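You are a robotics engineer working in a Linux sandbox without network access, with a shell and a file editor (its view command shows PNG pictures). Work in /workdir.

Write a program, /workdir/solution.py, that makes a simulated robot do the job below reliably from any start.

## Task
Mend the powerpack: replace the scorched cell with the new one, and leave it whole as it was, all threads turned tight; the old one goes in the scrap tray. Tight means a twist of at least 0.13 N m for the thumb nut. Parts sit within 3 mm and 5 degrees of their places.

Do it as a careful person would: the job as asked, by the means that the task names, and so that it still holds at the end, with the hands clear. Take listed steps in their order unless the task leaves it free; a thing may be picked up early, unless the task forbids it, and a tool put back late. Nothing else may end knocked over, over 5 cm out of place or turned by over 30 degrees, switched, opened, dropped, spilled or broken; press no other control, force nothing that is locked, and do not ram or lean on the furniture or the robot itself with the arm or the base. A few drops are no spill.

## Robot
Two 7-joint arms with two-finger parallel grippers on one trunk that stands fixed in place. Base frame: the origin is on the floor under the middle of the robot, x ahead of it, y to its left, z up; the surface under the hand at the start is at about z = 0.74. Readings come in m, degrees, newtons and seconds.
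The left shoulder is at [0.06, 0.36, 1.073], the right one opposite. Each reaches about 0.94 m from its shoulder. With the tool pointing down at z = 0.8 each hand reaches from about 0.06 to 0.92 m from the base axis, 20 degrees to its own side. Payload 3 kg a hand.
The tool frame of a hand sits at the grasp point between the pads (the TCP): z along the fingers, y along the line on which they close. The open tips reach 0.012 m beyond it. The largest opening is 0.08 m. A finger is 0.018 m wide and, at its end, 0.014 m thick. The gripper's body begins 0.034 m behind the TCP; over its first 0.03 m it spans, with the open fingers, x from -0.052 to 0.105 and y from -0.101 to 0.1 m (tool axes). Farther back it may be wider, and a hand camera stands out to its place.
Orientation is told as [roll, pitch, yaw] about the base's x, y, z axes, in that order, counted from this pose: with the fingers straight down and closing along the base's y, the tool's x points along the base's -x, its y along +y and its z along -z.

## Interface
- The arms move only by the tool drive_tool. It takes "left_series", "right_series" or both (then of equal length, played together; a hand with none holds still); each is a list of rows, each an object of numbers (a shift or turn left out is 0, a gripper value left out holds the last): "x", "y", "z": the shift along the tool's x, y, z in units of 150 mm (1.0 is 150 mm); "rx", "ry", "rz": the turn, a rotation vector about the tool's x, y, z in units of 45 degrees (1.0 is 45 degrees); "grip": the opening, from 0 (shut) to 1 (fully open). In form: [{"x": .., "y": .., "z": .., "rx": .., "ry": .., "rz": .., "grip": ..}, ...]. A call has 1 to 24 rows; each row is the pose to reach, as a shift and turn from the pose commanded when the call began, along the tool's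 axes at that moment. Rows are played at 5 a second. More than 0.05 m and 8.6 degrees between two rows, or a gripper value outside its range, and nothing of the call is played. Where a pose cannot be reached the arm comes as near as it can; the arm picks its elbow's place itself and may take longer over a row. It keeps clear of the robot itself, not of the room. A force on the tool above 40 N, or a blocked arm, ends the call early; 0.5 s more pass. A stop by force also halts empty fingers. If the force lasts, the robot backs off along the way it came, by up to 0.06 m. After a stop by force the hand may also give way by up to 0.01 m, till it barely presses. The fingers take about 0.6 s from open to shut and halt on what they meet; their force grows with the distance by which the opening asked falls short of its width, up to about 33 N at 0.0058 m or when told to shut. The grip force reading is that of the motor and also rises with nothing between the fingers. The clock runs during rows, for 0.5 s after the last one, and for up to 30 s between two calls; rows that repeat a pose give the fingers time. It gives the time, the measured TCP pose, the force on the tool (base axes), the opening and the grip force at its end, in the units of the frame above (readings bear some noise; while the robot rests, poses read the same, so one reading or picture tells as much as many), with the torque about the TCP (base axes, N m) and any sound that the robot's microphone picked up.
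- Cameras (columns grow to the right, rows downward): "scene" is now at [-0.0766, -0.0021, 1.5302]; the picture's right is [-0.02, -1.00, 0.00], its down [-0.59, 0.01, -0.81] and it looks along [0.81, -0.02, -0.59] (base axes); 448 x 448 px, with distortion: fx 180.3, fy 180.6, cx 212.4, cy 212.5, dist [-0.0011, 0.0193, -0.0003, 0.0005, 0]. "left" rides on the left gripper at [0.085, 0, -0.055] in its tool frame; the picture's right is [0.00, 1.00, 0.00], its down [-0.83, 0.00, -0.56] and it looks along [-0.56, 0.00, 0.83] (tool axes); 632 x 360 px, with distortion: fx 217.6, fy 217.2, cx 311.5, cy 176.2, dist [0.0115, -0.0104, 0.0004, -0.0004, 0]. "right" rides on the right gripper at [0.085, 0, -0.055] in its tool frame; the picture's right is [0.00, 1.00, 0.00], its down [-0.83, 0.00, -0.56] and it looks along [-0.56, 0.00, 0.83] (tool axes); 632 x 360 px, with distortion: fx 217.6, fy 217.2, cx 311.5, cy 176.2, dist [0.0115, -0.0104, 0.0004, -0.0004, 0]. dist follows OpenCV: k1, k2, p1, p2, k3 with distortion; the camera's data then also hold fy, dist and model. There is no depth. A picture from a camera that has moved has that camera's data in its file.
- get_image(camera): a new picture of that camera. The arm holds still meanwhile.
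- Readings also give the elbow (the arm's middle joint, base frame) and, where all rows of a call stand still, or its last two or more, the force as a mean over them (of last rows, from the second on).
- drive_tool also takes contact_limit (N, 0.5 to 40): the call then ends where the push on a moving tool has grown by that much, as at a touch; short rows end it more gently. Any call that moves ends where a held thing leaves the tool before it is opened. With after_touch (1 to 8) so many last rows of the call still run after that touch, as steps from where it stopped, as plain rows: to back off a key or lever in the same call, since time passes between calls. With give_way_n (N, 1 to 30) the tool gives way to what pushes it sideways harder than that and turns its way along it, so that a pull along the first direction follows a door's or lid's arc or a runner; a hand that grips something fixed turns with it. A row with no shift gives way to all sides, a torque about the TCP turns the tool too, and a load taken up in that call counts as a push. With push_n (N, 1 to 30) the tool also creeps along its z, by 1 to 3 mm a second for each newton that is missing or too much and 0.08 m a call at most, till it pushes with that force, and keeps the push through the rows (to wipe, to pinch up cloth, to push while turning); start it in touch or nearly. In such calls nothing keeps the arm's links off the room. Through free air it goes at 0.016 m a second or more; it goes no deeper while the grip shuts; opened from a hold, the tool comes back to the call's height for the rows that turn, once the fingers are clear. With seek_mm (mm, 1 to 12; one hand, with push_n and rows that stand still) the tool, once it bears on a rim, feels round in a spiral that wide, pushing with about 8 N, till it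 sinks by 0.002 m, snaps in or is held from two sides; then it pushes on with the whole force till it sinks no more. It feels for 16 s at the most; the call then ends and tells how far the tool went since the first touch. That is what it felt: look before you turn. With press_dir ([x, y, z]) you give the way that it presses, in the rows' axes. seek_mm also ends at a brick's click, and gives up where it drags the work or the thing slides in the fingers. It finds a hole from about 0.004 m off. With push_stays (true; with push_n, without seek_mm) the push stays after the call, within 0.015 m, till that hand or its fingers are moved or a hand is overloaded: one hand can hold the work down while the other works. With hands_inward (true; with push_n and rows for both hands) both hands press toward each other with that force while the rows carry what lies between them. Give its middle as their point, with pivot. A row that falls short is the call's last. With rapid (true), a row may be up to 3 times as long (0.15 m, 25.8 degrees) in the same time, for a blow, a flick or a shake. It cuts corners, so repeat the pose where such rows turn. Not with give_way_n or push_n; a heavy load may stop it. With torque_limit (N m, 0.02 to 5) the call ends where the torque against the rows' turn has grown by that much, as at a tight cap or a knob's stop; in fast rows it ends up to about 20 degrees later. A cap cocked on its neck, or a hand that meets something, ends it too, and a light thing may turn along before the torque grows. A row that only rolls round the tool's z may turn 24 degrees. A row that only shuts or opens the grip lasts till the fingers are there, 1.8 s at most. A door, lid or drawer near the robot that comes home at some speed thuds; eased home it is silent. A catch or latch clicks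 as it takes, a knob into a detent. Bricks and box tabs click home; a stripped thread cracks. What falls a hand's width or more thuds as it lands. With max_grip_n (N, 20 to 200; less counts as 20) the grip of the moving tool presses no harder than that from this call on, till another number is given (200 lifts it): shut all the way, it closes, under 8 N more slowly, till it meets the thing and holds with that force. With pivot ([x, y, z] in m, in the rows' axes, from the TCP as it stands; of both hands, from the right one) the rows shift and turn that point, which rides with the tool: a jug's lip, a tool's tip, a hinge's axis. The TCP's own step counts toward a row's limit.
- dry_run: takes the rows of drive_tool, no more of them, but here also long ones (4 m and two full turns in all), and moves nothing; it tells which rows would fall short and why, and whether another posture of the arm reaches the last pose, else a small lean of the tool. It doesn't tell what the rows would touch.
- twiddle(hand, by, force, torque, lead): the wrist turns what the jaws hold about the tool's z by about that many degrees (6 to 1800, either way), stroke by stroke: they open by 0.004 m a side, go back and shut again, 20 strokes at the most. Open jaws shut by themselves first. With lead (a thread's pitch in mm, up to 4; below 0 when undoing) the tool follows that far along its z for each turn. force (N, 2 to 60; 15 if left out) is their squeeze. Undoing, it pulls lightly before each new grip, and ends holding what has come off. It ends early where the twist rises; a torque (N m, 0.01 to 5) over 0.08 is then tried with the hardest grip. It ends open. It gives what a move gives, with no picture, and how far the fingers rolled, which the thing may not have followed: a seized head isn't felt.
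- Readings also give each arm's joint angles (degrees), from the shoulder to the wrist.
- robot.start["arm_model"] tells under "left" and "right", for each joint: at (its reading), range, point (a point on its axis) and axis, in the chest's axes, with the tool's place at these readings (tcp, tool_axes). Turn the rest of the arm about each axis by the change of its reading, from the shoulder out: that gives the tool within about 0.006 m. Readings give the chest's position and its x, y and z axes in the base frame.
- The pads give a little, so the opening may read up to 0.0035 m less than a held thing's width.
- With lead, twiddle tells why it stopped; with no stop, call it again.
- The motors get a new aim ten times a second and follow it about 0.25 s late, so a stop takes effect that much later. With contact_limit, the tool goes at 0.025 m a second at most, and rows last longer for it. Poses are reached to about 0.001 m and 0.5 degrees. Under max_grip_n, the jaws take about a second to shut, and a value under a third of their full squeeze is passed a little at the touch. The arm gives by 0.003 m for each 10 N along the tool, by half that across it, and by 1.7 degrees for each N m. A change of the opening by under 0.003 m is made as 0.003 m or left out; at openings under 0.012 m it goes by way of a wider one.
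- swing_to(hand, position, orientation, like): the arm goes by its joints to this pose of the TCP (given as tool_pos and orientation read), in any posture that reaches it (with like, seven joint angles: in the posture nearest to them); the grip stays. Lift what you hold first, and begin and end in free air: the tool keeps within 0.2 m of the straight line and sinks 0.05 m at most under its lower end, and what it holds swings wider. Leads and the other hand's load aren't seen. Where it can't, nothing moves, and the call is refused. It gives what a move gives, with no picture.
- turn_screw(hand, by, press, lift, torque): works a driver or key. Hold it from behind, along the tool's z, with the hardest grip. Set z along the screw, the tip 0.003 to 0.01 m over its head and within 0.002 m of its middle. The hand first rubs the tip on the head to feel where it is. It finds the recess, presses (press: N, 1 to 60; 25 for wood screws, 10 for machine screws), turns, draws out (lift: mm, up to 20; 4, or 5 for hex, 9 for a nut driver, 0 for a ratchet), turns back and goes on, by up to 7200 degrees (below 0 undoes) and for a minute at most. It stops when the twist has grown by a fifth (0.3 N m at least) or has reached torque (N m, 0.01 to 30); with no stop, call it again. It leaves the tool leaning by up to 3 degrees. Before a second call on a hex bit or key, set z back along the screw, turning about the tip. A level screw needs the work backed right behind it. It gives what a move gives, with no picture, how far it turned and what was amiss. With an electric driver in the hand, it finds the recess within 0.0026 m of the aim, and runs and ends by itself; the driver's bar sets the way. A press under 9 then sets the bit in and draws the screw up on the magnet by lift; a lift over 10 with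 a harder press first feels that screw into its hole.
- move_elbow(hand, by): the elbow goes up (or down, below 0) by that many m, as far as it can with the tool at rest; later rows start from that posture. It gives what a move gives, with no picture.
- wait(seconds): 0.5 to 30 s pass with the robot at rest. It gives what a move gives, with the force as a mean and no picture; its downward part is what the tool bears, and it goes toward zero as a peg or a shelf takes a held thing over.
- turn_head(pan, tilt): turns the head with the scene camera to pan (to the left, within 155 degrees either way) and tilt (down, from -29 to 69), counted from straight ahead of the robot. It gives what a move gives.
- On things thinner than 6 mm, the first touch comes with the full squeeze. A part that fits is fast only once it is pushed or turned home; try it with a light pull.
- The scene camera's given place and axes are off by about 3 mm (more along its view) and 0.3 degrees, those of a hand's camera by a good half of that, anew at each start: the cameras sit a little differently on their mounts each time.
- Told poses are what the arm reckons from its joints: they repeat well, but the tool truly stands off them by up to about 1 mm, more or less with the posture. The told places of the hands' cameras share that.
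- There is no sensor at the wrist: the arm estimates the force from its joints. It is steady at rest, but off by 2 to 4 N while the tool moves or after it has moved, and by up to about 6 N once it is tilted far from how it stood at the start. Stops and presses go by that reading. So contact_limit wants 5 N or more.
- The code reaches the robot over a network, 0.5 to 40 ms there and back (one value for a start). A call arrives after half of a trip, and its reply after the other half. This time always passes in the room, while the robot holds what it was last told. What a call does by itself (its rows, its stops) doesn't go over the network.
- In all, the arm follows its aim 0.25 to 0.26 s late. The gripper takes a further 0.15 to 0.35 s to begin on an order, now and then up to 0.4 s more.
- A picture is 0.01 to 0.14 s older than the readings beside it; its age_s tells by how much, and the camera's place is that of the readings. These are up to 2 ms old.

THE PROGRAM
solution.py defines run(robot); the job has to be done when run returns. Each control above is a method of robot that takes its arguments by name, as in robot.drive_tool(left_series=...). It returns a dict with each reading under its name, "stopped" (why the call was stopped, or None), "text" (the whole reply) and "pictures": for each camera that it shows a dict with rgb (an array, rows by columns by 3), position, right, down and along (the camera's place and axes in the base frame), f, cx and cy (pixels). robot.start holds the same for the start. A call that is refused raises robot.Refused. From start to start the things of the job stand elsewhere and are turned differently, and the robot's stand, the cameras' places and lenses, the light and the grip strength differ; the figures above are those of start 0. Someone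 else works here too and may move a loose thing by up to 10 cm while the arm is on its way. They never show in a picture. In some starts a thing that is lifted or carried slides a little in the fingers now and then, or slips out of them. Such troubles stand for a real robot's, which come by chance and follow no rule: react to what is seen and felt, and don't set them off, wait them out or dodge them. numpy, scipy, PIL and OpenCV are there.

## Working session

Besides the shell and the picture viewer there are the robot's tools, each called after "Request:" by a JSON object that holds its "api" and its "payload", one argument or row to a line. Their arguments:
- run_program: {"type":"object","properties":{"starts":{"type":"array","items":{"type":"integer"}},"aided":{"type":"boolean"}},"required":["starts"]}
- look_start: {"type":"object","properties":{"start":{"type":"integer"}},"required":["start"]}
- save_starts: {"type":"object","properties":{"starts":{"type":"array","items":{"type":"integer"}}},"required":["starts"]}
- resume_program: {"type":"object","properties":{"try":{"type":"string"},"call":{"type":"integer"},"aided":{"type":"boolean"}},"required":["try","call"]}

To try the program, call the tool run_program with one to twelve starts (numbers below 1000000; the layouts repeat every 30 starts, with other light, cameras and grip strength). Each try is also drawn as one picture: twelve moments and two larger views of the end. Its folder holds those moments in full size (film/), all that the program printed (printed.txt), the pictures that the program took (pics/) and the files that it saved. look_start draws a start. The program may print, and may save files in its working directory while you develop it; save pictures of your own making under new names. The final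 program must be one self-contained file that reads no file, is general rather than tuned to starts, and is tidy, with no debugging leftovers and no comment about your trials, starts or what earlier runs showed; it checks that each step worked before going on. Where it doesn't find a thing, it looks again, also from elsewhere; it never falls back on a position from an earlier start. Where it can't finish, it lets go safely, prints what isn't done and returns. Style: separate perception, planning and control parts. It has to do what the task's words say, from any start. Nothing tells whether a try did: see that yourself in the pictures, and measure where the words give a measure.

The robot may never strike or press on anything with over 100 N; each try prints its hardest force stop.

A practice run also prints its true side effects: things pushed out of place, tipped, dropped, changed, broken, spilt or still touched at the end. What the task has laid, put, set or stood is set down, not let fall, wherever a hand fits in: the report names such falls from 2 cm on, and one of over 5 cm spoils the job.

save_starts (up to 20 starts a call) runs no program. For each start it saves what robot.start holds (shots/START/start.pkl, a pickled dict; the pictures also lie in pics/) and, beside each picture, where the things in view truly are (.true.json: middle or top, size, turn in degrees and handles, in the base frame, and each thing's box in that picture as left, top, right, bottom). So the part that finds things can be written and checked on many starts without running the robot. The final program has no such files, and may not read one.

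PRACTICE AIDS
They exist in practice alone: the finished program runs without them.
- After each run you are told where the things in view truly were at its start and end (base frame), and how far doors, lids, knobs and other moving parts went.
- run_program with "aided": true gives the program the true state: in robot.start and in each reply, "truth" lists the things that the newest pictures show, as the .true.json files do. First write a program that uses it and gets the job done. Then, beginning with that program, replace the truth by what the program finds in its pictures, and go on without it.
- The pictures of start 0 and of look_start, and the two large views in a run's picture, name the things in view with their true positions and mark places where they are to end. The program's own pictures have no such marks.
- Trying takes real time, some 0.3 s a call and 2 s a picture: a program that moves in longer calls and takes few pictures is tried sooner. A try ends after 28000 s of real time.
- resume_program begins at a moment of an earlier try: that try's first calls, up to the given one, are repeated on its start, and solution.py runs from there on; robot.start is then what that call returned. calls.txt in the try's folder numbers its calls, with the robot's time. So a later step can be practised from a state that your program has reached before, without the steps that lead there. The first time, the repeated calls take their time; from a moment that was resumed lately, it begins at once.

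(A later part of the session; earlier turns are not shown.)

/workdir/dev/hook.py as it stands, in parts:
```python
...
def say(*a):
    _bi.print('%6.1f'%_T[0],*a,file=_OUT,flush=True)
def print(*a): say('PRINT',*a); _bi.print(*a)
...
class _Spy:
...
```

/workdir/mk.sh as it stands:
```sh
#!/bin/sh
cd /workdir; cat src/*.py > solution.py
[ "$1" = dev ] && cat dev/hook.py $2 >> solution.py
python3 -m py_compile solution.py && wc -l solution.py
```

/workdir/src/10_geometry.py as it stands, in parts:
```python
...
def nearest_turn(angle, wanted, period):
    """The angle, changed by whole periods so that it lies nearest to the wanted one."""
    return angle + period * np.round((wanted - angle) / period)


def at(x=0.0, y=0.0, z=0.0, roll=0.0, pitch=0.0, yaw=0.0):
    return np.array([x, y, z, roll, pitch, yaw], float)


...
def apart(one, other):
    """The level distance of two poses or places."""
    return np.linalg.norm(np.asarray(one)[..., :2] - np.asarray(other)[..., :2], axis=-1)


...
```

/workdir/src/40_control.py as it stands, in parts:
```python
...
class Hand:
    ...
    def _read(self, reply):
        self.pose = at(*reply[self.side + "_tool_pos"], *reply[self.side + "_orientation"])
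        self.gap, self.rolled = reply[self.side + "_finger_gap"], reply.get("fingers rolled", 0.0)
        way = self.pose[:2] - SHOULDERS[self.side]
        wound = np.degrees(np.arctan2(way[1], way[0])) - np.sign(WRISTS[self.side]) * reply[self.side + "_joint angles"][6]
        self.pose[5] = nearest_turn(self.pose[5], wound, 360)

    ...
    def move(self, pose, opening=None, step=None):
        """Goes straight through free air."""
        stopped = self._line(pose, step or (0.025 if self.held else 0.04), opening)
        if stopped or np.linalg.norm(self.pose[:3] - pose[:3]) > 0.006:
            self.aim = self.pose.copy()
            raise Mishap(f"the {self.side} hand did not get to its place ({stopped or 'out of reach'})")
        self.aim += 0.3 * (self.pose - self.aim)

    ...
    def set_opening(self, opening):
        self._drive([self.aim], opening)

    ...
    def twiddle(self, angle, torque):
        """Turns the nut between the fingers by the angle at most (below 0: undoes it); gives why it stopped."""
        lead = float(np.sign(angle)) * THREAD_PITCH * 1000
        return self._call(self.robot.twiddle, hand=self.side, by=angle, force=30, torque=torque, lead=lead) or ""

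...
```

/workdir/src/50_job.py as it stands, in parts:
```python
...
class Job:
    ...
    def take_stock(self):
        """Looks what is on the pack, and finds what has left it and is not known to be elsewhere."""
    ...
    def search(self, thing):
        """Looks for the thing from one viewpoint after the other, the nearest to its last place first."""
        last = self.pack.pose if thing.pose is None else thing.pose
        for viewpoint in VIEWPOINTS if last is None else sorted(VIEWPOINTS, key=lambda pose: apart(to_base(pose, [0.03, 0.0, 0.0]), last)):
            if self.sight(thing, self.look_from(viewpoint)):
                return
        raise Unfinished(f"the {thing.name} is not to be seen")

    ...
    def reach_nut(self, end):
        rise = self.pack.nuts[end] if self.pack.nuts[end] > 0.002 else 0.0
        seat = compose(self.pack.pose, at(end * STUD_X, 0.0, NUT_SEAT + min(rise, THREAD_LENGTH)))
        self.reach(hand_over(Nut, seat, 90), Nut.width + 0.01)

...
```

Request:
{"api": "run_program", "payload": {
  "starts": [0,6,11],
  "aided": true
}}

```text
start 0: the program ran to its end; ended at 189 s after 86 calls; force stops 0; side effects: none; picture: runs/033_start0/film.png
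truly, at the start (base frame, m): cell frame middle [0.613, -0.095, 0.81], turned -90.0 degrees; contact lid middle [0.613, -0.095, 0.822], turned -90.0 degrees; new cell middle [0.534, -0.098, 0.773], turned 146.0 degrees; thumb nut middle [0.613, -0.032, 0.836], turned -90.0 degrees; thumb nut middle [0.613, -0.158, 0.836], turned -90.0 degrees; scrap tray top [0.528, 0.032, 0.744], turned 3.0 degrees; grey keycap middle [0.696, 0.142, 0.745], turned -97.0 degrees; orange keycap middle [0.644, 0.142, 0.745], turned -90.0 degrees; orange keycap middle [0.696, 0.19, 0.745], turned -97.0 degrees; grey keycap middle [0.644, 0.19, 0.745], turned -90.0 degrees; cell stand middle [0.613, 0.055, 0.751], turned -90.0 degrees; teal keycap middle [0.696, 0.238, 0.745], turned -83.0 degrees; black knob middle [0.775, 0.205, 0.748], turned -90.0 degrees; teal keycap middle [0.644, 0.238, 0.745], turned -83.0 degrees; swab tube middle [0.52, -0.344, 0.785], turned -90.0 degrees; lens fluid bottle middle [0.53, -0.397, 0.774], turned -90.0 degrees
truly, at the end (base frame, m): cell frame middle [0.612, -0.095, 0.81], turned -91.0 degrees; contact lid middle [0.612, -0.095, 0.822], turned -91.0 degrees; new cell middle [0.534, -0.098, 0.773], turned 146.0 degrees; thumb nut middle [0.613, -0.032, 0.836], turned -136.0 degrees; thumb nut middle [0.611, -0.158, 0.836], turned -105.0 degrees; scrap tray top [0.528, 0.032, 0.744], turned 3.0 degrees; powerpack base middle [0.612, -0.095, 0.79], turned -91.0 degrees; swab tube middle [0.52, -0.344, 0.785], turned -90.0 degrees; scrap tray middle [0.528, 0.032, 0.752], turned 3.0 degrees; cell stand middle [0.613, 0.055, 0.751], turned -90.0 degrees; lens fluid bottle middle [0.53, -0.397, 0.774], turned -90.0 degrees; red lens brush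 middle [0.43, -0.362, 0.788], turned -90.0 degrees; cleaning caddy middle [0.533, -0.422, 0.752], turned -90.0 degrees; orange keycap middle [0.644, 0.142, 0.745], turned -90.0 degrees; grey keycap middle [0.696, 0.142, 0.745], turned -97.0 degrees; air blower middle [0.435, -0.427, 0.798], turned -90.0 degrees

start 6: the program ran to its end; ended at 224 s after 103 calls; force stops 0; side effects: none; picture: runs/033_start6/film.png
truly, at the start (base frame, m): contact lid middle [0.513, 0.005, 0.822], turned -90.0 degrees; new cell middle [0.351, 0.109, 0.773], turned 143.0 degrees; thumb nut middle [0.513, 0.068, 0.836], turned -90.0 degrees; thumb nut middle [0.513, -0.058, 0.836], turned -90.0 degrees; scrap tray top [0.535, -0.145, 0.744], turned -90.0 degrees; cell stand middle [0.513, 0.155, 0.751], turned -90.0 degrees; orange keycap middle [0.544, 0.242, 0.745], turned -90.0 degrees; grey keycap middle [0.543, 0.29, 0.745], turned -90.0 degrees; grey keycap middle [0.596, 0.242, 0.745], turned -97.0 degrees; scrap tray middle [0.535, -0.145, 0.752], turned -90.0 degrees; orange keycap middle [0.596, 0.29, 0.745], turned -97.0 degrees; teal keycap middle [0.543, 0.338, 0.745], turned -83.0 degrees; teal keycap middle [0.596, 0.338, 0.745], turned -83.0 degrees; swab tube middle [0.42, -0.244, 0.785], turned -90.0 degrees; cleaning caddy middle [0.433, -0.322, 0.752], turned -90.0 degrees; green cloth middle [0.755, -0.397, 0.758], its own corners [[0.816, -0.3, 0.743], [0.733, -0.369, 0.741], [0.672, -0.501, 0.741], [0.827, -0.375, 0.741]], 22% lying open
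truly, at the end (base frame, m): cell frame middle [0.473, 0.013, 0.81], turned -128.0 degrees; contact lid middle [0.473, 0.013, 0.822], turned -128.0 degrees; new cell middle [0.351, 0.109, 0.773], turned 143.0 degrees; thumb nut middle [0.512, 0.063, 0.836], turned 179.0 degrees; thumb nut middle [0.434, -0.036, 0.836], turned -143.0 degrees; scrap tray top [0.535, -0.145, 0.744], turned -90.0 degrees; powerpack base middle [0.473, 0.013, 0.79], turned -128.0 degrees; scrap tray middle [0.535, -0.145, 0.752], turned -90.0 degrees; swab tube middle [0.42, -0.244, 0.785], turned -90.0 degrees; cell stand middle [0.513, 0.155, 0.751], turned -90.0 degrees; red lens brush middle [0.33, -0.262, 0.788], turned -90.0 degrees; lens fluid bottle middle [0.43, -0.297, 0.774], turned -90.0 degrees; cleaning caddy middle [0.433, -0.322, 0.752], turned -90.0 degrees; air blower middle [0.335, -0.327, 0.798], turned -90.0 degrees; orange keycap middle [0.544, 0.242, 0.745], turned -90.0 degrees; grey keycap middle [0.596, 0.242, 0.745], turned -97.0 degrees

start 11: the program ran to its end; ended at 222 s after 103 calls; force stops 0; side effects: none; picture: runs/033_start11/film.png
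truly, at the start (base frame, m): cell frame middle [0.563, 0.055, 0.81], turned -90.0 degrees; contact lid middle [0.563, 0.055, 0.822], turned -90.0 degrees; new cell middle [0.5, -0.029, 0.773], turned -102.0 degrees; thumb nut middle [0.563, 0.118, 0.836], turned -90.0 degrees; thumb nut middle [0.563, -0.008, 0.836], turned -90.0 degrees; scrap tray top [0.585, -0.095, 0.744], turned -90.0 degrees; cleaning caddy middle [0.483, -0.272, 0.752], turned -90.0 degrees; swab tube middle [0.47, -0.194, 0.785], turned -90.0 degrees; lens fluid bottle middle [0.48, -0.247, 0.774], turned -90.0 degrees; putty pot middle [0.475, -0.317, 0.769], turned -90.0 degrees; scrap tray middle [0.585, -0.095, 0.752], turned -90.0 degrees; green cloth middle [0.805, -0.347, 0.758], its own corners [[0.866, -0.25, 0.743], [0.783, -0.318, 0.741], [0.722, -0.451, 0.741], [0.877, -0.325, 0.741]], 22% lying open; cell stand middle [0.563, 0.205, 0.751], turned -90.0 degrees; red lens brush middle [0.38, -0.212, 0.788], turned -90.0 degrees; air blower middle [0.385, -0.277, 0.798], turned -90.0 degrees; screen spray middle [0.39, -0.344, 0.795], turned -90.0 degrees
truly, at the end (base frame, m): cell frame middle [0.52, 0.068, 0.81], turned -132.0 degrees; contact lid middle [0.52, 0.068, 0.822], turned -132.0 degrees; new cell middle [0.5, -0.029, 0.773], turned -102.0 degrees; thumb nut middle [0.563, 0.114, 0.836], turned 177.0 degrees; thumb nut middle [0.478, 0.021, 0.836], turned -143.0 degrees; scrap tray top [0.585, -0.095, 0.744], turned -90.0 degrees; powerpack base middle [0.52, 0.068, 0.79], turned -132.0 degrees; scrap tray middle [0.585, -0.095, 0.752], turned -90.0 degrees; swab tube middle [0.47, -0.194, 0.785], turned -90.0 degrees; cell stand middle [0.563, 0.205, 0.751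], turned -90.0 degrees; red lens brush middle [0.38, -0.212, 0.788], turned -90.0 degrees; lens fluid bottle middle [0.48, -0.247, 0.774], turned -90.0 degrees; orange keycap middle [0.593, 0.292, 0.745], turned -90.0 degrees; cleaning caddy middle [0.483, -0.272, 0.752], turned -90.0 degrees; air blower middle [0.385, -0.277, 0.798], turned -90.0 degrees; grey keycap middle [0.646, 0.292, 0.745], turned -97.0 degrees
```

```bash
cd /workdir && for s in 6 11 0; do grep -E "push|turn|sound|crack" runs/033_start$s/trace.txt | sed -E "s/[{}']//g; s/  +/ /g" | cut -c7-230; done
```

```text
push 90 0.003
turn 25 0.12 F 4.4 rolled 15.0 dyaw -19.4 z 848.3 dt 13.5 the twist at the wrist rose to lid: -90.0, nut: -111.0
turn 25 0.16 F 4.9 rolled 2.0 dyaw -8.9 z 848.4 dt 12.3 the twist at the wrist rose to lid: -90.0, nut: -115.0
turn 25 0.2 F 6.3 rolled 14.0 dyaw -18.1 z 848.4 dt 13.3 the twist at the wrist rose to lid: -90.0, nut: -123.0
 turn 25 0.25 F 4.9 rolled 25.0 dyaw -24.6 z 848.5 dt 6.3 lid: -90.0, nut: -131.0
 turn 25 0.25 F 4.0 rolled 25.0 dyaw -25.2 z 848.5 dt 5.8 lid: -104.0, nut: -156.0
 turn 25 0.25 F 4.7 rolled 25.0 dyaw -24.9 z 849.9 dt 5.8 lid: -128.0, nut: 179.0
 turn other
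 turn 6 0.09 F 5.6 rolled 0.0 dyaw -2.0 z 848.6 dt 12.4 the twist at the wrist rose to lid: -128.0, nut: -135.0
 turn 6 0.11 F 7.6 rolled 0.0 dyaw -0.6 z 848.6 dt 12.0 the twist at the wrist rose to lid: -128.0, nut: -136.0
 turn 6 0.13 F 6.9 rolled 0.0 dyaw -5.5 z 848.6 dt 12.3 the twist at the wrist rose to lid: -128.0, nut: -141.0
 turn 6 0.15 F 5.6 rolled 0.0 dyaw -5.5 z 849.1 dt 12.0 the twist at the wrist rose to lid: -128.0, nut: -142.0
 turn 6 0.18 F 7.9 rolled 6.0 dyaw -6.1 z 848.3 dt 4.6 lid: -128.0, nut: -143.0
push 20 0.003
turn 25 0.12 F 4.3 rolled 15.0 dyaw -20.7 z 848.5 dt 13.6 the twist at the wrist rose to lid: -90.0, nut: -108.0
turn 25 0.16 F 5.6 rolled 1.0 dyaw -13.3 z 848.9 dt 12.8 the twist at the wrist rose to lid: -90.0, nut: -126.0
turn 25 0.2 F 6.6 rolled 14.0 dyaw -15.7 z 848.8 dt 13.1 the twist at the wrist rose to lid: -89.0, nut: -131.0
 turn 25 0.25 F 6.2 rolled 25.0 dyaw -25.0 z 848.7 dt 5.7 lid: -92.0, nut: -138.0
 turn 25 0.25 F 4.9 rolled 25.0 dyaw -25.2 z 849.1 dt 5.7 lid: -112.0, nut: -163.0
 turn 25 0.25 F 6.2 rolled 25.0 dyaw -24.7 z 849.1 dt 5.2 lid: -133.0, nut: 176.0
 turn other
 turn 6 0.09 F 6.1 rolled 0.0 dyaw 0.5 z 848.7 dt 11.9 the twist at the wrist rose to lid: -133.0, nut: -133.0
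 turn 6 0.11 F 7.0 rolled 0.0 dyaw -2.0 z 848.4 dt 12.4 the twist at the wrist rose to lid: -133.0, nut: -136.0
 turn 6 0.13 F 7.0 rolled 0.0 dyaw -2.2 z 848.4 dt 12.1 the twist at the wrist rose to lid: -133.0, nut: -139.0
 turn 6 0.15 F 6.8 rolled 0.0 dyaw -4.7 z 848.4 dt 12.2 the twist at the wrist rose to lid: -133.0, nut: -142.0
 turn 6 0.18 F 7.7 rolled 6.0 dyaw -6.3 z 848.6 dt 4.5 lid: -132.0, nut: -143.0
push 20 0.0
turn 25 0.12 F 0.1 rolled 2.0 dyaw -13.1 z 848.5 dt 12.7 the twist at the wrist rose to lid: -90.0, nut: -101.0
turn 25 0.16 F -0.7 rolled 2.0 dyaw -10.1 z 848.5 dt 12.5 the twist at the wrist rose to lid: -90.0, nut: -112.0
turn 25 0.2 F -0.8 rolled 1.0 dyaw -12.1 z 848.5 dt 12.6 the twist at the wrist rose to lid: -90.0, nut: -127.0
 turn 25 0.25 F 1.0 rolled 14.0 dyaw -22.3 z 848.5 dt 13.5 the twist at the wrist rose to lid: -91.0, nut: -136.0
 turn other
 turn 6 0.09 F -1.1 rolled 0.0 dyaw -0.1 z 848.2 dt 11.9 the twist at the wrist rose to lid: -91.0, nut: -92.0
 turn 6 0.11 F 0.3 rolled 0.0 dyaw -1.5 z 848.2 dt 12.0 the twist at the wrist rose to lid: -91.0, nut: -95.0
 turn 6 0.13 F -0.1 rolled 0.0 dyaw -3.9 z 848.3 dt 12.1 the twist at the wrist rose to lid: -91.0, nut: -99.0
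 turn 6 0.15 F -0.5 rolled 6.0 dyaw -5.8 z 848.3 dt 4.6 lid: -91.0, nut: -105.0
```

```bash
cd /workdir && cat > dev/x_twist.py <<'E'
def run(robot):
    spy=_Spy(robot); job=Job(spy); hand=job.hand
    job.take_stock()
    k=int(round(job.pack.pose[0]/0.05))%3   # 0.513->1, 0.563->2, 0.613->0
    end,push={1:(1,15),2:(-1,15),0:(1,10)}[k]; say('push',end,push)
    def truth():
        spy.get_image(camera='right'); t={}
        for x in spy.truth:
            if x['name'] in('contact lid',): t['lid']=x['yaw']
            if x['name']=='thumb nut' and apart(np.array(x['centre']),hand.pose)<0.02: t['nut']=x['yaw']
        return t
    def one(P,L):
        hand.set_opening(0.03); hand.move(at(*P[:2],0.846,yaw=102),0.03); hand.set_opening(0.0)
        r=spy.r.drive_tool(right_series=[{}]*4+[{'rz':1.5*i/45} for i in range(1,17)],push_n=push,torque_limit=L); hand._read(r); hand.aim=hand.pose.copy()
        say('turn',L,'F',r['right_force'][2],'dyaw %.1f'%(hand.pose[5]-102),'z %.1f'%(hand.pose[2]*1e3),(r['stopped'] or '')[:40],truth(),[l for l in r['text'].split('\n') if 'crack' in l])
        s=bool(r['stopped']); hand.move(hand.pose,step=0.003) if 0 else None
        if not s: r=spy.r.drive_tool(right_series=[{'z':-push*0.0003/0.15}]); hand._read(r); hand.aim=hand.pose.copy()
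        return s
    def gauge(P):
        out=[]
        for L in (0.13,0.16,0.19,0.22):
            hand.set_opening(0.03); hand.move(at(*P[:2],0.845,yaw=90),0.03)
            r=spy.r.twiddle(hand='right',by=6,force=30,torque=L,lead=0.8); hand._read(r); hand.aim=hand.pose.copy()
            out.append('%.2f:%s'%(L,'T' if r['stopped'] else '-'))
            if not r['stopped']: break
        say('turn gauge',*out,truth())
    job.reach_nut(end); P=hand.aim.copy()
    for L in (0.2,0.25,0.3,0.35,0.4,0.5,0.6):
        for _ in range(4):
            if one(P,L): break
        if L in (0.2,0.25): gauge(P)
        if abs(nearest_turn(truth().get('lid',-90)+90,0,180))>20: break
E
./mk.sh dev dev/x_twist.py
```

```text
1525 solution.py
```

Request:
{"api": "run_program", "payload": {
  "starts": [0,6,11],
  "aided": true
}}

```text
start 0: the program ran to its end; ended at 214 s after 117 calls; force stops 0; side effects: bp nut0 is still touched; picture: runs/034_start0/film.png
truly, at the start (base frame, m): cell frame middle [0.613, -0.095, 0.81], turned -90.0 degrees; contact lid middle [0.613, -0.095, 0.822], turned -90.0 degrees; new cell middle [0.534, -0.098, 0.773], turned 146.0 degrees; thumb nut middle [0.613, -0.032, 0.836], turned -90.0 degrees; thumb nut middle [0.613, -0.158, 0.836], turned -90.0 degrees; scrap tray top [0.528, 0.032, 0.744], turned 3.0 degrees; grey keycap middle [0.696, 0.142, 0.745], turned -97.0 degrees; orange keycap middle [0.644, 0.142, 0.745], turned -90.0 degrees; orange keycap middle [0.696, 0.19, 0.745], turned -97.0 degrees; grey keycap middle [0.644, 0.19, 0.745], turned -90.0 degrees; cell stand middle [0.613, 0.055, 0.751], turned -90.0 degrees; teal keycap middle [0.696, 0.238, 0.745], turned -83.0 degrees; black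 knob middle [0.775, 0.205, 0.748], turned -90.0 degrees; teal keycap middle [0.644, 0.238, 0.745], turned -83.0 degrees; swab tube middle [0.52, -0.344, 0.785], turned -90.0 degrees; lens fluid bottle middle [0.53, -0.397, 0.774], turned -90.0 degrees
truly, at the end (base frame, m): cell frame middle [0.583, -0.069, 0.81], turned -122.0 degrees; contact lid middle [0.583, -0.069, 0.822], turned -122.0 degrees; new cell middle [0.519, -0.086, 0.773], turned 152.0 degrees; thumb nut middle [0.616, -0.016, 0.836], turned -175.0 degrees; thumb nut middle [0.55, -0.123, 0.836], turned -121.0 degrees; scrap tray top [0.528, 0.032, 0.744], turned 3.0 degrees; powerpack base middle [0.583, -0.069, 0.79], turned -121.0 degrees; cell stand middle [0.613, 0.055, 0.751], turned -90.0 degrees; scrap tray middle [0.528, 0.032, 0.752], turned 3.0 degrees; orange keycap middle [0.644, 0.142, 0.745], turned -90.0 degrees; grey keycap middle [0.696, 0.142, 0.745], turned -97.0 degrees; grey keycap middle [0.644, 0.19, 0.745], turned -90.0 degrees; orange keycap middle [0.696, 0.19, 0.745], turned -97.0 degrees; teal keycap middle [0.644, 0.238, 0.745], turned -83.0 degrees; teal keycap middle [0.696, 0.238, 0.745], turned -83.0 degrees; black knob middle [0.775, 0.205, 0.748], turned -90.0 degrees

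start 6: the program ran to its end; ended at 140 s after 84 calls; force stops 0; side effects: bp nut0 is still touched; picture: runs/034_start6/film.png
truly, at the start (base frame, m): contact lid middle [0.513, 0.005, 0.822], turned -90.0 degrees; new cell middle [0.351, 0.109, 0.773], turned 143.0 degrees; thumb nut middle [0.513, 0.068, 0.836], turned -90.0 degrees; thumb nut middle [0.513, -0.058, 0.836], turned -90.0 degrees; scrap tray top [0.535, -0.145, 0.744], turned -90.0 degrees; cell stand middle [0.513, 0.155, 0.751], turned -90.0 degrees; orange keycap middle [0.544, 0.242, 0.745], turned -90.0 degrees; grey keycap middle [0.543, 0.29, 0.745], turned -90.0 degrees; grey keycap middle [0.596, 0.242, 0.745], turned -97.0 degrees; scrap tray middle [0.535, -0.145, 0.752], turned -90.0 degrees; orange keycap middle [0.596, 0.29, 0.745], turned -97.0 degrees; teal keycap middle [0.543, 0.338, 0.745], turned -83.0 degrees; teal keycap middle [0.596, 0.338, 0.745], turned -83.0 degrees; swab tube middle [0.42, -0.244, 0.785], turned -90.0 degrees; cleaning caddy middle [0.433, -0.322, 0.752], turned -90.0 degrees; green cloth middle [0.755, -0.397, 0.758], its own corners [[0.816, -0.3, 0.743], [0.733, -0.369, 0.741], [0.672, -0.501, 0.741], [0.827, -0.375, 0.741]], 22% lying open
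truly, at the end (base frame, m): contact lid middle [0.488, 0.019, 0.822], turned -113.0 degrees; new cell middle [0.351, 0.109, 0.773], turned 143.0 degrees; thumb nut middle [0.513, 0.077, 0.836], turned -162.0 degrees; thumb nut middle [0.463, -0.038, 0.836], turned -113.0 degrees; scrap tray top [0.535, -0.145, 0.744], turned -90.0 degrees; powerpack base middle [0.488, 0.019, 0.79], turned -113.0 degrees; cell stand middle [0.513, 0.155, 0.751], turned -90.0 degrees; orange keycap middle [0.544, 0.242, 0.745], turned -90.0 degrees; grey keycap middle [0.596, 0.242, 0.745], turned -97.0 degrees; scrap tray middle [0.535, -0.145, 0.752], turned -90.0 degrees; grey keycap middle [0.543, 0.29, 0.745], turned -90.0 degrees; orange keycap middle [0.596, 0.29, 0.745], turned -97.0 degrees; powerpack leaflet middle [0.784, 0.03, 0.873], turned -103.0 degrees; teal keycap middle [0.543, 0.338, 0.745], turned -83.0 degrees; teal keycap middle [0.596, 0.338, 0.745], turned -83.0 degrees; black knob middle [0.675, 0.305, 0.748], turned -90.0 degrees

start 11: the program ran to its end; ended at 243 s after 145 calls; force stops 0; side effects: bp lid is still touched; bp nut1 is still touched; picture: runs/034_start11/film.png
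truly, at the start (base frame, m): cell frame middle [0.563, 0.055, 0.81], turned -90.0 degrees; contact lid middle [0.563, 0.055, 0.822], turned -90.0 degrees; new cell middle [0.5, -0.029, 0.773], turned -102.0 degrees; thumb nut middle [0.563, 0.118, 0.836], turned -90.0 degrees; thumb nut middle [0.563, -0.008, 0.836], turned -90.0 degrees; scrap tray top [0.585, -0.095, 0.744], turned -90.0 degrees; cleaning caddy middle [0.483, -0.272, 0.752], turned -90.0 degrees; swab tube middle [0.47, -0.194, 0.785], turned -90.0 degrees; lens fluid bottle middle [0.48, -0.247, 0.774], turned -90.0 degrees; putty pot middle [0.475, -0.317, 0.769], turned -90.0 degrees; scrap tray middle [0.585, -0.095, 0.752], turned -90.0 degrees; green cloth middle [0.805, -0.347, 0.758], its own corners [[0.866, -0.25, 0.743], [0.783, -0.318, 0.741], [0.722, -0.451, 0.741], [0.877, -0.325, 0.741]], 22% lying open; cell stand middle [0.563, 0.205, 0.751], turned -90.0 degrees; red lens brush middle [0.38, -0.212, 0.788], turned -90.0 degrees; air blower middle [0.385, -0.277, 0.798], turned -90.0 degrees; screen spray middle [0.39, -0.344, 0.795], turned -90.0 degrees
truly, at the end (base frame, m): cell frame middle [0.584, 0.054, 0.811], turned -108.0 degrees; contact lid middle [0.584, 0.054, 0.823], turned -108.0 degrees; new cell middle [0.5, -0.029, 0.773], turned -102.0 degrees; thumb nut middle [0.603, 0.114, 0.837], turned -108.0 degrees; thumb nut middle [0.564, -0.006, 0.836], turned 96.0 degrees; scrap tray top [0.585, -0.095, 0.744], turned -90.0 degrees; powerpack base middle [0.584, 0.054, 0.79], turned -108.0 degrees; scrap tray middle [0.585, -0.095, 0.752], turned -90.0 degrees; swab tube middle [0.47, -0.194, 0.785], turned -90.0 degrees; cell stand middle [0.563, 0.205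, 0.751], turned -90.0 degrees; lens fluid bottle middle [0.48, -0.247, 0.774], turned -90.0 degrees; cleaning caddy middle [0.483, -0.272, 0.752], turned -90.0 degrees; red lens brush middle [0.38, -0.212, 0.788], turned -90.0 degrees; orange keycap middle [0.593, 0.292, 0.745], turned -90.0 degrees; grey keycap middle [0.646, 0.292, 0.745], turned -97.0 degrees; air blower middle [0.385, -0.277, 0.798], turned -90.0 degrees
```

```bash
cd /workdir && for s in 6 11 0; do grep -E "push|turn|sound|crack" runs/034_start$s/trace.txt | sed -E "s/[{}']//g; s/  +/ /g; s/ \[\]//" | cut -c7-230; done
```

```text
push 1 15
turn 0.2 F 11.1 dyaw -23.7 z 845.4 lid: -94.0, nut: -114.0
turn 0.2 F 0.7 dyaw -3.9 z 842.9 stopped in row 8 (right hand): the torqu lid: -95.0, nut: -118.0
turn gauge 0.13:- lid: -95.0, nut: -118.0
turn 0.25 F 15.3 dyaw -23.4 z 845.3 lid: -98.0, nut: -139.0
turn 0.25 F -1.1 dyaw -2.7 z 842.5 stopped in row 8 (right hand): the torqu lid: -99.0, nut: -141.0
 turn gauge 0.13:- lid: -100.0, nut: -141.0
 turn 0.3 F -0.4 dyaw -17.4 z 843.2 stopped in row 17 (right hand): the torq lid: -101.0, nut: -143.0
 turn 0.35 F 14.8 dyaw -23.6 z 843.3 lid: -108.0, nut: -151.0
 turn 0.35 F -0.9 dyaw -14.9 z 843.3 stopped in row 16 (right hand): the torq lid: -113.0, nut: -162.0
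push -1 15
turn 0.2 F 0.0 dyaw -12.3 z 845.9 stopped in row 13 (right hand): the torq lid: -90.0, nut: -102.0
turn gauge 0.13:- lid: -90.0, nut: -108.0
turn 0.25 F 14.9 dyaw -23.8 z 844.9 lid: -90.0, nut: -130.0
turn 0.25 F 14.2 dyaw -23.9 z 843.4 lid: -90.0, nut: -149.0
turn 0.25 F 15.0 dyaw -23.7 z 842.8 lid: -90.0, nut: -173.0
 turn 0.25 F 1.4 dyaw -6.1 z 843.6 stopped in row 10 (right hand): the torq lid: -90.0, nut: -180.0
 turn gauge 0.13:- lid: -90.0, nut: -176.0
 turn 0.3 F 15.1 dyaw -24.0 z 845.3 lid: -90.0, nut: 161.0
 turn 0.3 F 0.1 dyaw -2.2 z 843.4 stopped in row 7 (right hand): the torqu lid: -90.0, nut: 160.0
 turn 0.35 F 1.5 dyaw -18.2 z 843.7 stopped in row 18 (right hand): the torq lid: -90.0, nut: 159.0
 turn 0.4 F 15.6 dyaw -23.7 z 843.3 lid: -90.0, nut: 155.0
 turn 0.4 F 0.4 dyaw -5.8 z 842.4 stopped in row 10 (right hand): the torq lid: -90.0, nut: 150.0
 turn 0.5 F 13.3 dyaw -23.4 z 843.7 lid: -90.0, nut: 136.0
 turn 0.5 F 15.3 dyaw -23.7 z 843.3 lid: -90.0, nut: 126.0
 turn 0.5 F 1.1 dyaw -23.1 z 843.2 stopped in row 20 (right hand): the torq lid: -90.0, nut: 124.0
 turn 0.6 F 14.1 dyaw -23.3 z 843.1 lid: -90.0, nut: 123.0
 turn 0.6 F 14.5 dyaw -24.0 z 842.9 lid: -90.0, nut: 120.0
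 turn 0.6 F 14.8 dyaw -23.9 z 843.2 lid: -91.0, nut: 113.0
 turn 0.6 F 15.2 dyaw -23.6 z 842.4 lid: -107.0, nut: 96.0
push 1 10
turn 0.2 F 11.5 dyaw -23.5 z 845.6 lid: -91.0, nut: -114.0
turn 0.2 F 0.2 dyaw -2.6 z 843.2 stopped in row 7 (right hand): the torqu lid: -93.0, nut: -117.0
turn gauge 0.13:- lid: -93.0, nut: -115.0
turn 0.25 F 10.9 dyaw -24.0 z 844.9 lid: -94.0, nut: -133.0
turn 0.25 F 1.1 dyaw -19.4 z 843.3 stopped in row 18 (right hand): the torq lid: -95.0, nut: -140.0
 turn gauge 0.13:T 0.16:T 0.19:T 0.22:T lid: -99.0, nut: -141.0
 turn 0.3 F 11.3 dyaw -23.1 z 843.5 lid: -102.0, nut: -145.0
 turn 0.3 F 0.0 dyaw -4.4 z 843.1 stopped in row 8 (right hand): the torqu lid: -102.0, nut: -148.0
 turn 0.35 F -0.7 dyaw -1.4 z 845.9 stopped in row 7 (right hand): the torqu lid: -103.0, nut: -150.0
 turn 0.4 F 0.1 dyaw -3.3 z 845.8 stopped in row 8 (right hand): the torqu lid: -105.0, nut: -153.0
 turn 0.5 F 8.1 dyaw -23.4 z 844.7 lid: -112.0, nut: -164.0
 turn 0.5 F 9.1 dyaw -23.6 z 843.2 lid: -120.0, nut: -174.0
 turn 0.5 F 1.2 dyaw -16.5 z 842.4 stopped in row 16 (right hand): the held lid: -122.0, nut: -175.0
```

```bash
cd /workdir && grep -l crack runs/029*/trace.txt; for s in 1 2 5 6 8 9 10 13; do echo "== $s"; python3 - $s <<'E'
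import re,sys
out=[];on=False
for l in open('/workdir/runs/029_start%s/trace.txt'%sys.argv[1]):
    if 'replace_nut' in l: on=True
    if not on: continue
    m=re.search(r'twiddle (\S+) (\S+) -> (\S+) \[(\S+), (\S+), (\S+)\] \[\S+ \S+ (\S+)\] (\S+)',l)
    if m: out.append('%s/%s>%s%s(%.0f,%.0f,%.1f)'%(m[1].split('.')[0],m[2][1:],m[3].split('.')[0],'T' if m[8]!='None' else '',float(m[4])*1e3,float(m[5])*1e3,float(m[6])*1e3))
    m=re.search(r'pack \[(\S+) (\S+) \S+ \| \S+ \S+ (\S+)\]',l)
    if m: out.append('\n [%s %s %s]'%m.groups())
print(' '.join(out))
E
done
```

```text
== 1
1080/.12>1080(554,-109,846.7) 900/.12>900(559,-113,846.0) 
 [562.1 -44.6 90.5] 1080/.12>1080(563,18,846.2) 1080/.12>900(563,18,844.4) 1080/.12>210T(564,17,844.5) 
 [562.9 -45.5 89.2] 1080/.12>174T(561,-109,842.8) 65/.19>17T(563,-109,842.9) 10/.16>0T(563,-109,843.0) 
 [562.8 -46.0 89.1] 10/.16>0T(564,17,844.0) 
 [562.6 -46.0 88.9] 
 [562.6 -45.9 88.8]
== 2

 [610.7 -45.1 90.7] 1080/.12>1080(610,-110,846.7) 900/.12>900(612,-112,844.0) 
 [612.8 -45.8 91.8] 1080/.12>1080(613,17,845.7) 1080/.12>900(614,16,844.3) 1080/.12>235T(613,18,843.3) 
 [614.2 -45.0 91.4] 1080/.12>170T(615,-108,843.4) 65/.19>2T(614,-109,843.6) 10/.16>0T(614,-109,843.6) 
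 [613.7 -45.5 90.3] 10/.16>0T(614,18,843.3) 
 [613.4 -45.4 90.7] 
 [613.7 -45.7 90.7]
== 5
1080/.12>1080(556,-10,847.3) 900/.12>900(559,-12,845.5) 
 [560.3 54.1 91.9] 1080/.12>1070(559,117,846.6) 1080/.12>900(564,118,844.9) 1080/.12>235T(564,117,844.8) 
 [563.3 55.0 89.1] 1080/.12>194T(562,-8,843.9) 65/.19>37T(562,-9,844.0) 10/.16>0T(562,-9,843.8) 
 [560.3 54.0 90.6] 10/.16>10(560,117,843.8) 20/.19>2T(560,117,843.7) 10/.16>0T(560,117,843.6) 
 [562.1 52.5 92.2] 
 [562.1 52.4 92.2]
== 6
1080/.12>1080(504,-62,846.0) 900/.12>900(512,-61,844.6) 
 [513.5 3.9 90.8] 1080/.12>1080(512,68,846.0) 1080/.12>900(513,68,844.8) 1080/.12>235T(514,67,844.4) 
 [514.3 4.8 90.2] 1080/.12>191T(513,-58,843.3) 65/.19>2T(514,-58,843.3) 10/.16>0T(514,-58,843.4) 
 [513.6 4.3 89.5] 10/.16>10(514,68,843.7) 20/.19>2T(514,68,843.8) 10/.16>0T(514,68,843.8) 
 [507.6 3.5 84.6] 
 [507.6 2.9 84.5]
== 8
1080/.12>1080(560,-9,846.9) 900/.12>900(561,-12,844.9) 
 [561.9 52.9 91.3] 1080/.12>1070(562,116,846.6) 1080/.12>900(563,118,845.1) 1080/.12>246T(562,118,844.8) 
 [560.2 55.3 89.2] 1080/.12>192T(559,-8,843.4) 65/.19>43T(562,-7,843.7) 10/.16>0T(562,-7,843.8) 
 [561.8 54.4 89.8] 10/.16>10(563,118,843.2) 20/.19>2T(563,118,843.6) 10/.16>0T(563,119,843.8) 
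 [560.1 54.6 88.1] 
 [560.1 54.7 88.1]
== 9
1080/.12>1080(511,-59,846.3) 900/.12>900(509,-61,844.9) 
 [512.1 4.4 90.2] 1080/.12>1080(513,68,846.1) 1080/.12>900(514,68,844.5) 1080/.12>209T(513,68,844.0) 
 [513.8 5.5 90.5] 1080/.12>161T(511,-57,843.0) 65/.19>65(511,-57,842.7) 10/.16>1T(510,-57,842.7) 
 [511.3 6.6 87.8] 10/.16>0T(514,70,843.6) 
 [511.3 6.9 87.7] 
 [511.1 7.1 87.7]
== 10
1080/.12>1080(511,-59,845.8) 900/.12>900(511,-59,843.6) 
 [512.6 4.4 90.9] 1080/.12>1080(510,69,846.4) 1080/.12>900(511,71,844.6) 1080/.12>209T(512,71,843.7) 
 [512.5 6.6 90.3] 1080/.12>149T(511,-56,842.5) 65/.19>65(512,-56,842.9) 10/.16>0T(511,-56,843.1) 
 [511.8 5.8 89.2] 10/.16>0T(512,69,843.4) 
 [509.5 6.2 87.3] 
 [509.6 6.0 87.4]
== 13
1080/.12>1080(498,-59,845.6) 900/.12>900(495,-60,844.0) 
 [502.4 3.2 83.4] 
 [502.5 3.2 83.5] 
 [502.2 3.4 83.4] 
 [502.4 3.2 83.5] 
 [502.2 3.5 83.4] 
 [502.6 3.3 83.3] 
 [502.0 3.5 83.5]
```

```bash
cd /workdir && grep -B14 -m1 "PRINT" runs/029_start13/trace.txt | cut -c8-170; echo; grep -A14 "replace_nut 1" runs/029_start13/trace.txt | head -18| cut -c8-170; echo == 4;  tail -32 runs/029_start4/trace.txt | grep -v "sight frame False" | cut -c8-170; echo == 7; grep -B6 -A14 -m1 "PRINT" runs/029_start7/trace.txt | cut -c8-170
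```

```text
  #83 hold same [-0.0 0.0 -13.5 | 0.1 0.0 -0.0] centre [424.2  44.  786.5] true [0.424, 0.044, 0.787] yaw 178.0 tilt 0
  #86 touch 7.9 over 745.5 [424.2 44.1 753.4 | -0.1 -0.1 0.0]
  #90 sight thumb nut False [424.0 44.0 740.0 | 0.0 0.0 0.0] true [0.424, 0.044, 0.746] yaw 178.0 tilt 0
#90 search thumb nut
  #93 sight thumb nut True [423.0 45.3 740.0 | 0.0 0.0 0.0] true [0.424, 0.044, 0.746] yaw 178.0 tilt 0
  #96 sight thumb nut False [423.0 45.3 740.0 | 0.0 0.0 0.0] true [0.424, 0.044, 0.746] yaw 178.0 tilt 0
#96 search thumb nut
  #99 sight thumb nut True [423.0 45.1 740.0 | 0.0 0.0 0.0] true [0.424, 0.044, 0.746] yaw 178.0 tilt 0
  #102 sight thumb nut False [423.0 45.1 740.0 | 0.0 0.0 0.0] true [0.424, 0.044, 0.746] yaw 178.0 tilt 0
#102 search thumb nut
  #105 sight thumb nut True [422.9 45.2 740.0 | 0.0 0.0 0.0] true [0.424, 0.044, 0.746] yaw 178.0 tilt 0
  #108 sight thumb nut False [422.9 45.2 740.0 | 0.0 0.0 0.0] true [0.424, 0.044, 0.746] yaw 178.0 tilt 0
#108 search thumb nut
  #111 sight thumb nut True [422.8 45.0 740.0 | 0.0 0.0 0.0] true [0.424, 0.044, 0.746] yaw 178.0 tilt 0
PRINT While trying to take the second thumb nut off: the thumb nut is not seen in one place.

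#370 replace_nut 1
#370 pick_up thumb nut None
  #373 sight thumb nut True [485.5 160.5 740.0 | 0.0 0.0 0.0] true [0.424, 0.044, 0.746] yaw 178.0 tilt 0
  #377 sight thumb nut True [425.0 46.2 740.0 | 0.0 0.0 0.0] true [0.424, 0.044, 0.746] yaw 178.0 tilt 0
  #381 sight thumb nut True [485.7 160.9 740.0 | 0.0 0.0 0.0] true [0.424, 0.044, 0.746] yaw 178.0 tilt 0
  #385 sight thumb nut False [485.7 160.9 740.0 | 0.0 0.0 0.0] true [0.424, 0.044, 0.746] yaw 178.0 tilt 0
#385 search thumb nut
  #388 sight thumb nut True [425.9 42.3 740.0 | 0.0 0.0 0.0] true [0.424, 0.044, 0.746] yaw 178.0 tilt 0
PRINT While trying to screw the second thumb nut on: the thumb nut is not seen in one place.
  #392 pack [502.5 3.2 740.0 | 0.0 0.0 83.5] lid {-1: -0.1} true [0.503, 0.003, 0.79] yaw -97.0 tilt 0
#392 search thumb nut
  #395 sight thumb nut True [422.7 44.8 740.0 | 0.0 0.0 0.0] true [0.424, 0.044, 0.746] yaw 178.0 tilt 0
#395 replace_nut 1
#395 pick_up thumb nut None
  #398 sight thumb nut True [485.5 161.2 740.0 | 0.0 0.0 0.0] true [0.424, 0.044, 0.746] yaw 178.0 tilt 0
  #402 sight thumb nut False [485.5 161.2 740.0 | 0.0 0.0 0.0] true [0.424, 0.044, 0.746] yaw 178.0 tilt 0
#402 search thumb nut
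  #405 sight thumb nut True [426.2 41.4 740.0 | 0.0 0.0 0.0] true [0.424, 0.044, 0.746] yaw 178.0 tilt 0
== 4
#144 insert_new
#144 pick_up new cell None
  #147 sight new cell True [448.7 120.5 740.0 | 0.0 0.0 0.0] true [0.448, 0.121, 0.773] yaw 37.0 tilt 0
  #153 take r 0.017 [0.3 0.0 -64.0 | -0.0 -0.3 0.0] hand 0 90
#154 seat [-11.3 0.0 8.0 | 0.0 0.0 0.0] 0.036 0.008
  #160 hold same [0.3 0.0 -64.0 | -0.0 -0.3 0.0] centre [610.1  -4.9 898.1] true [0.61, -0.005, 0.898] yaw 36.0 tilt 0
  #165 touch 6.9 over 805.0 [610.6 -5.3 811.9 | 0.0 0.2 89.1]
  #170 pack [610.6 6.0 740.0 | 0.0 0.0 89.4] oooo {} true [0.611, 0.006, 0.79] yaw -90.0 tilt 0
#170 replace_frame
#170 pick_up lid [0.0 0.0 75.0 | 0.0 -0.0 -0.0]
  #173 sight lid True [461.2 -63.3 749.0 | 0.0 0.0 -0.5] true [0.461, -0.064, 0.756] yaw 180.0 tilt 0
  #179 take r 0.0449 [0.1 0.0 -12.6 | 0.0 -0.1 -0.0] hand 0 19
  #181 STOP drive_tool stopped in row 5 (right hand): the held thing left the tool; the commanded pose is now the measured one [0.4597, -0.0631, 0.8633] [3.2, -0.3
PRINT While trying to put the frame back: the lid has left the fingers.
  #186 pack [610.7 6.2 740.0 | 0.0 0.0 89.5] oooo {} true [0.611, 0.006, 0.79] yaw -90.0 tilt 0
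#186 search lid
  #189 sight lid True [466.0 -67.5 749.0 | 0.0 0.0 22.0] true [0.466, -0.068, 0.756] yaw -158.0 tilt 0
#189 search frame
PRINT Stopped: the frame is not to be seen.
PRINT Not done: put the frame back; put the lid back; screw the first thumb nut on; screw the second thumb nut on; tighten the first thumb nut; tighten the second 
end
== 7
#142 pick_up new cell None
  #145 sight new cell True [721.4 51.4 740.0 | 0.0 0.0 0.0] true [0.723, 0.049, 0.773] yaw -110.0 tilt 0
  #151 take l 0.0172 [-0.4 -0.0 -62.6 | 0.0 -0.0 0.0] hand 0 -60
#155 set_down [536.0 40.0 740.0 | 0.0 0.0 45.0]
  #156 STOP drive_tool stopped in row 5 (left hand): the held thing left the tool; the commanded pose is now the measured one [0.3499, -0.4995, 1.1013] [0.5, 0.3, 
  #156 ['heard: thud']
PRINT While trying to put the new cell in: the new cell has left the fingers.
  #162 pack [611.7 5.6 740.0 | 0.0 0.0 89.0] o-oo {} true [0.612, 0.006, 0.79] yaw -91.0 tilt 0
#162 search new cell
  #166 sight new cell True [526.1 47.3 748.8 | 0.0 -90.0 88.3] true [0.526, 0.013, 0.749] yaw -2.0 tilt 90
#166 insert_new
#166 pick_up new cell None
PRINT While trying to put the new cell in: the right hand cannot get at the new cell.
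  #170 pack [611.8 5.6 740.0 | 0.0 0.0 88.9] o-oo {} true [0.612, 0.006, 0.79] yaw -91.0 tilt 0
#170 search new cell
  #174 sight new cell True [526.6 47.4 748.8 | 0.0 -90.0 87.9] true [0.526, 0.013, 0.749] yaw -2.0 tilt 90
#174 insert_new
#174 pick_up new cell None
PRINT While trying to put the new cell in: the right hand cannot get at the new cell.
  #178 pack [611.7 5.9 740.0 | 0.0 0.0 89.1] o-oo {} true [0.612, 0.006, 0.79] yaw -91.0 tilt 0
#178 search new cell
```

```bash
cd /workdir/dev && cat show.py; python3 show.py 029_start13:90,373,377 029_start4:189 029_start7:166
```

```text
from tools import *
ims=[]
for a in sys.argv[1:]:
    run,ns=a.split(':'); f={l['n']:l['file'] for l in entries(run)}
    for n in map(int,ns.split(',')):
        k=min(f,key=lambda x:abs(x-n)); im=cv2.imread(f[k]); cv2.putText(im,'%s %d'%(run,k),(2,12),0,0.45,(0,255,255),1); ims.append(im)
mont(ims,2,1.25 if len(ims)<=4 else 1.1,out='/workdir/v/a.png')
```

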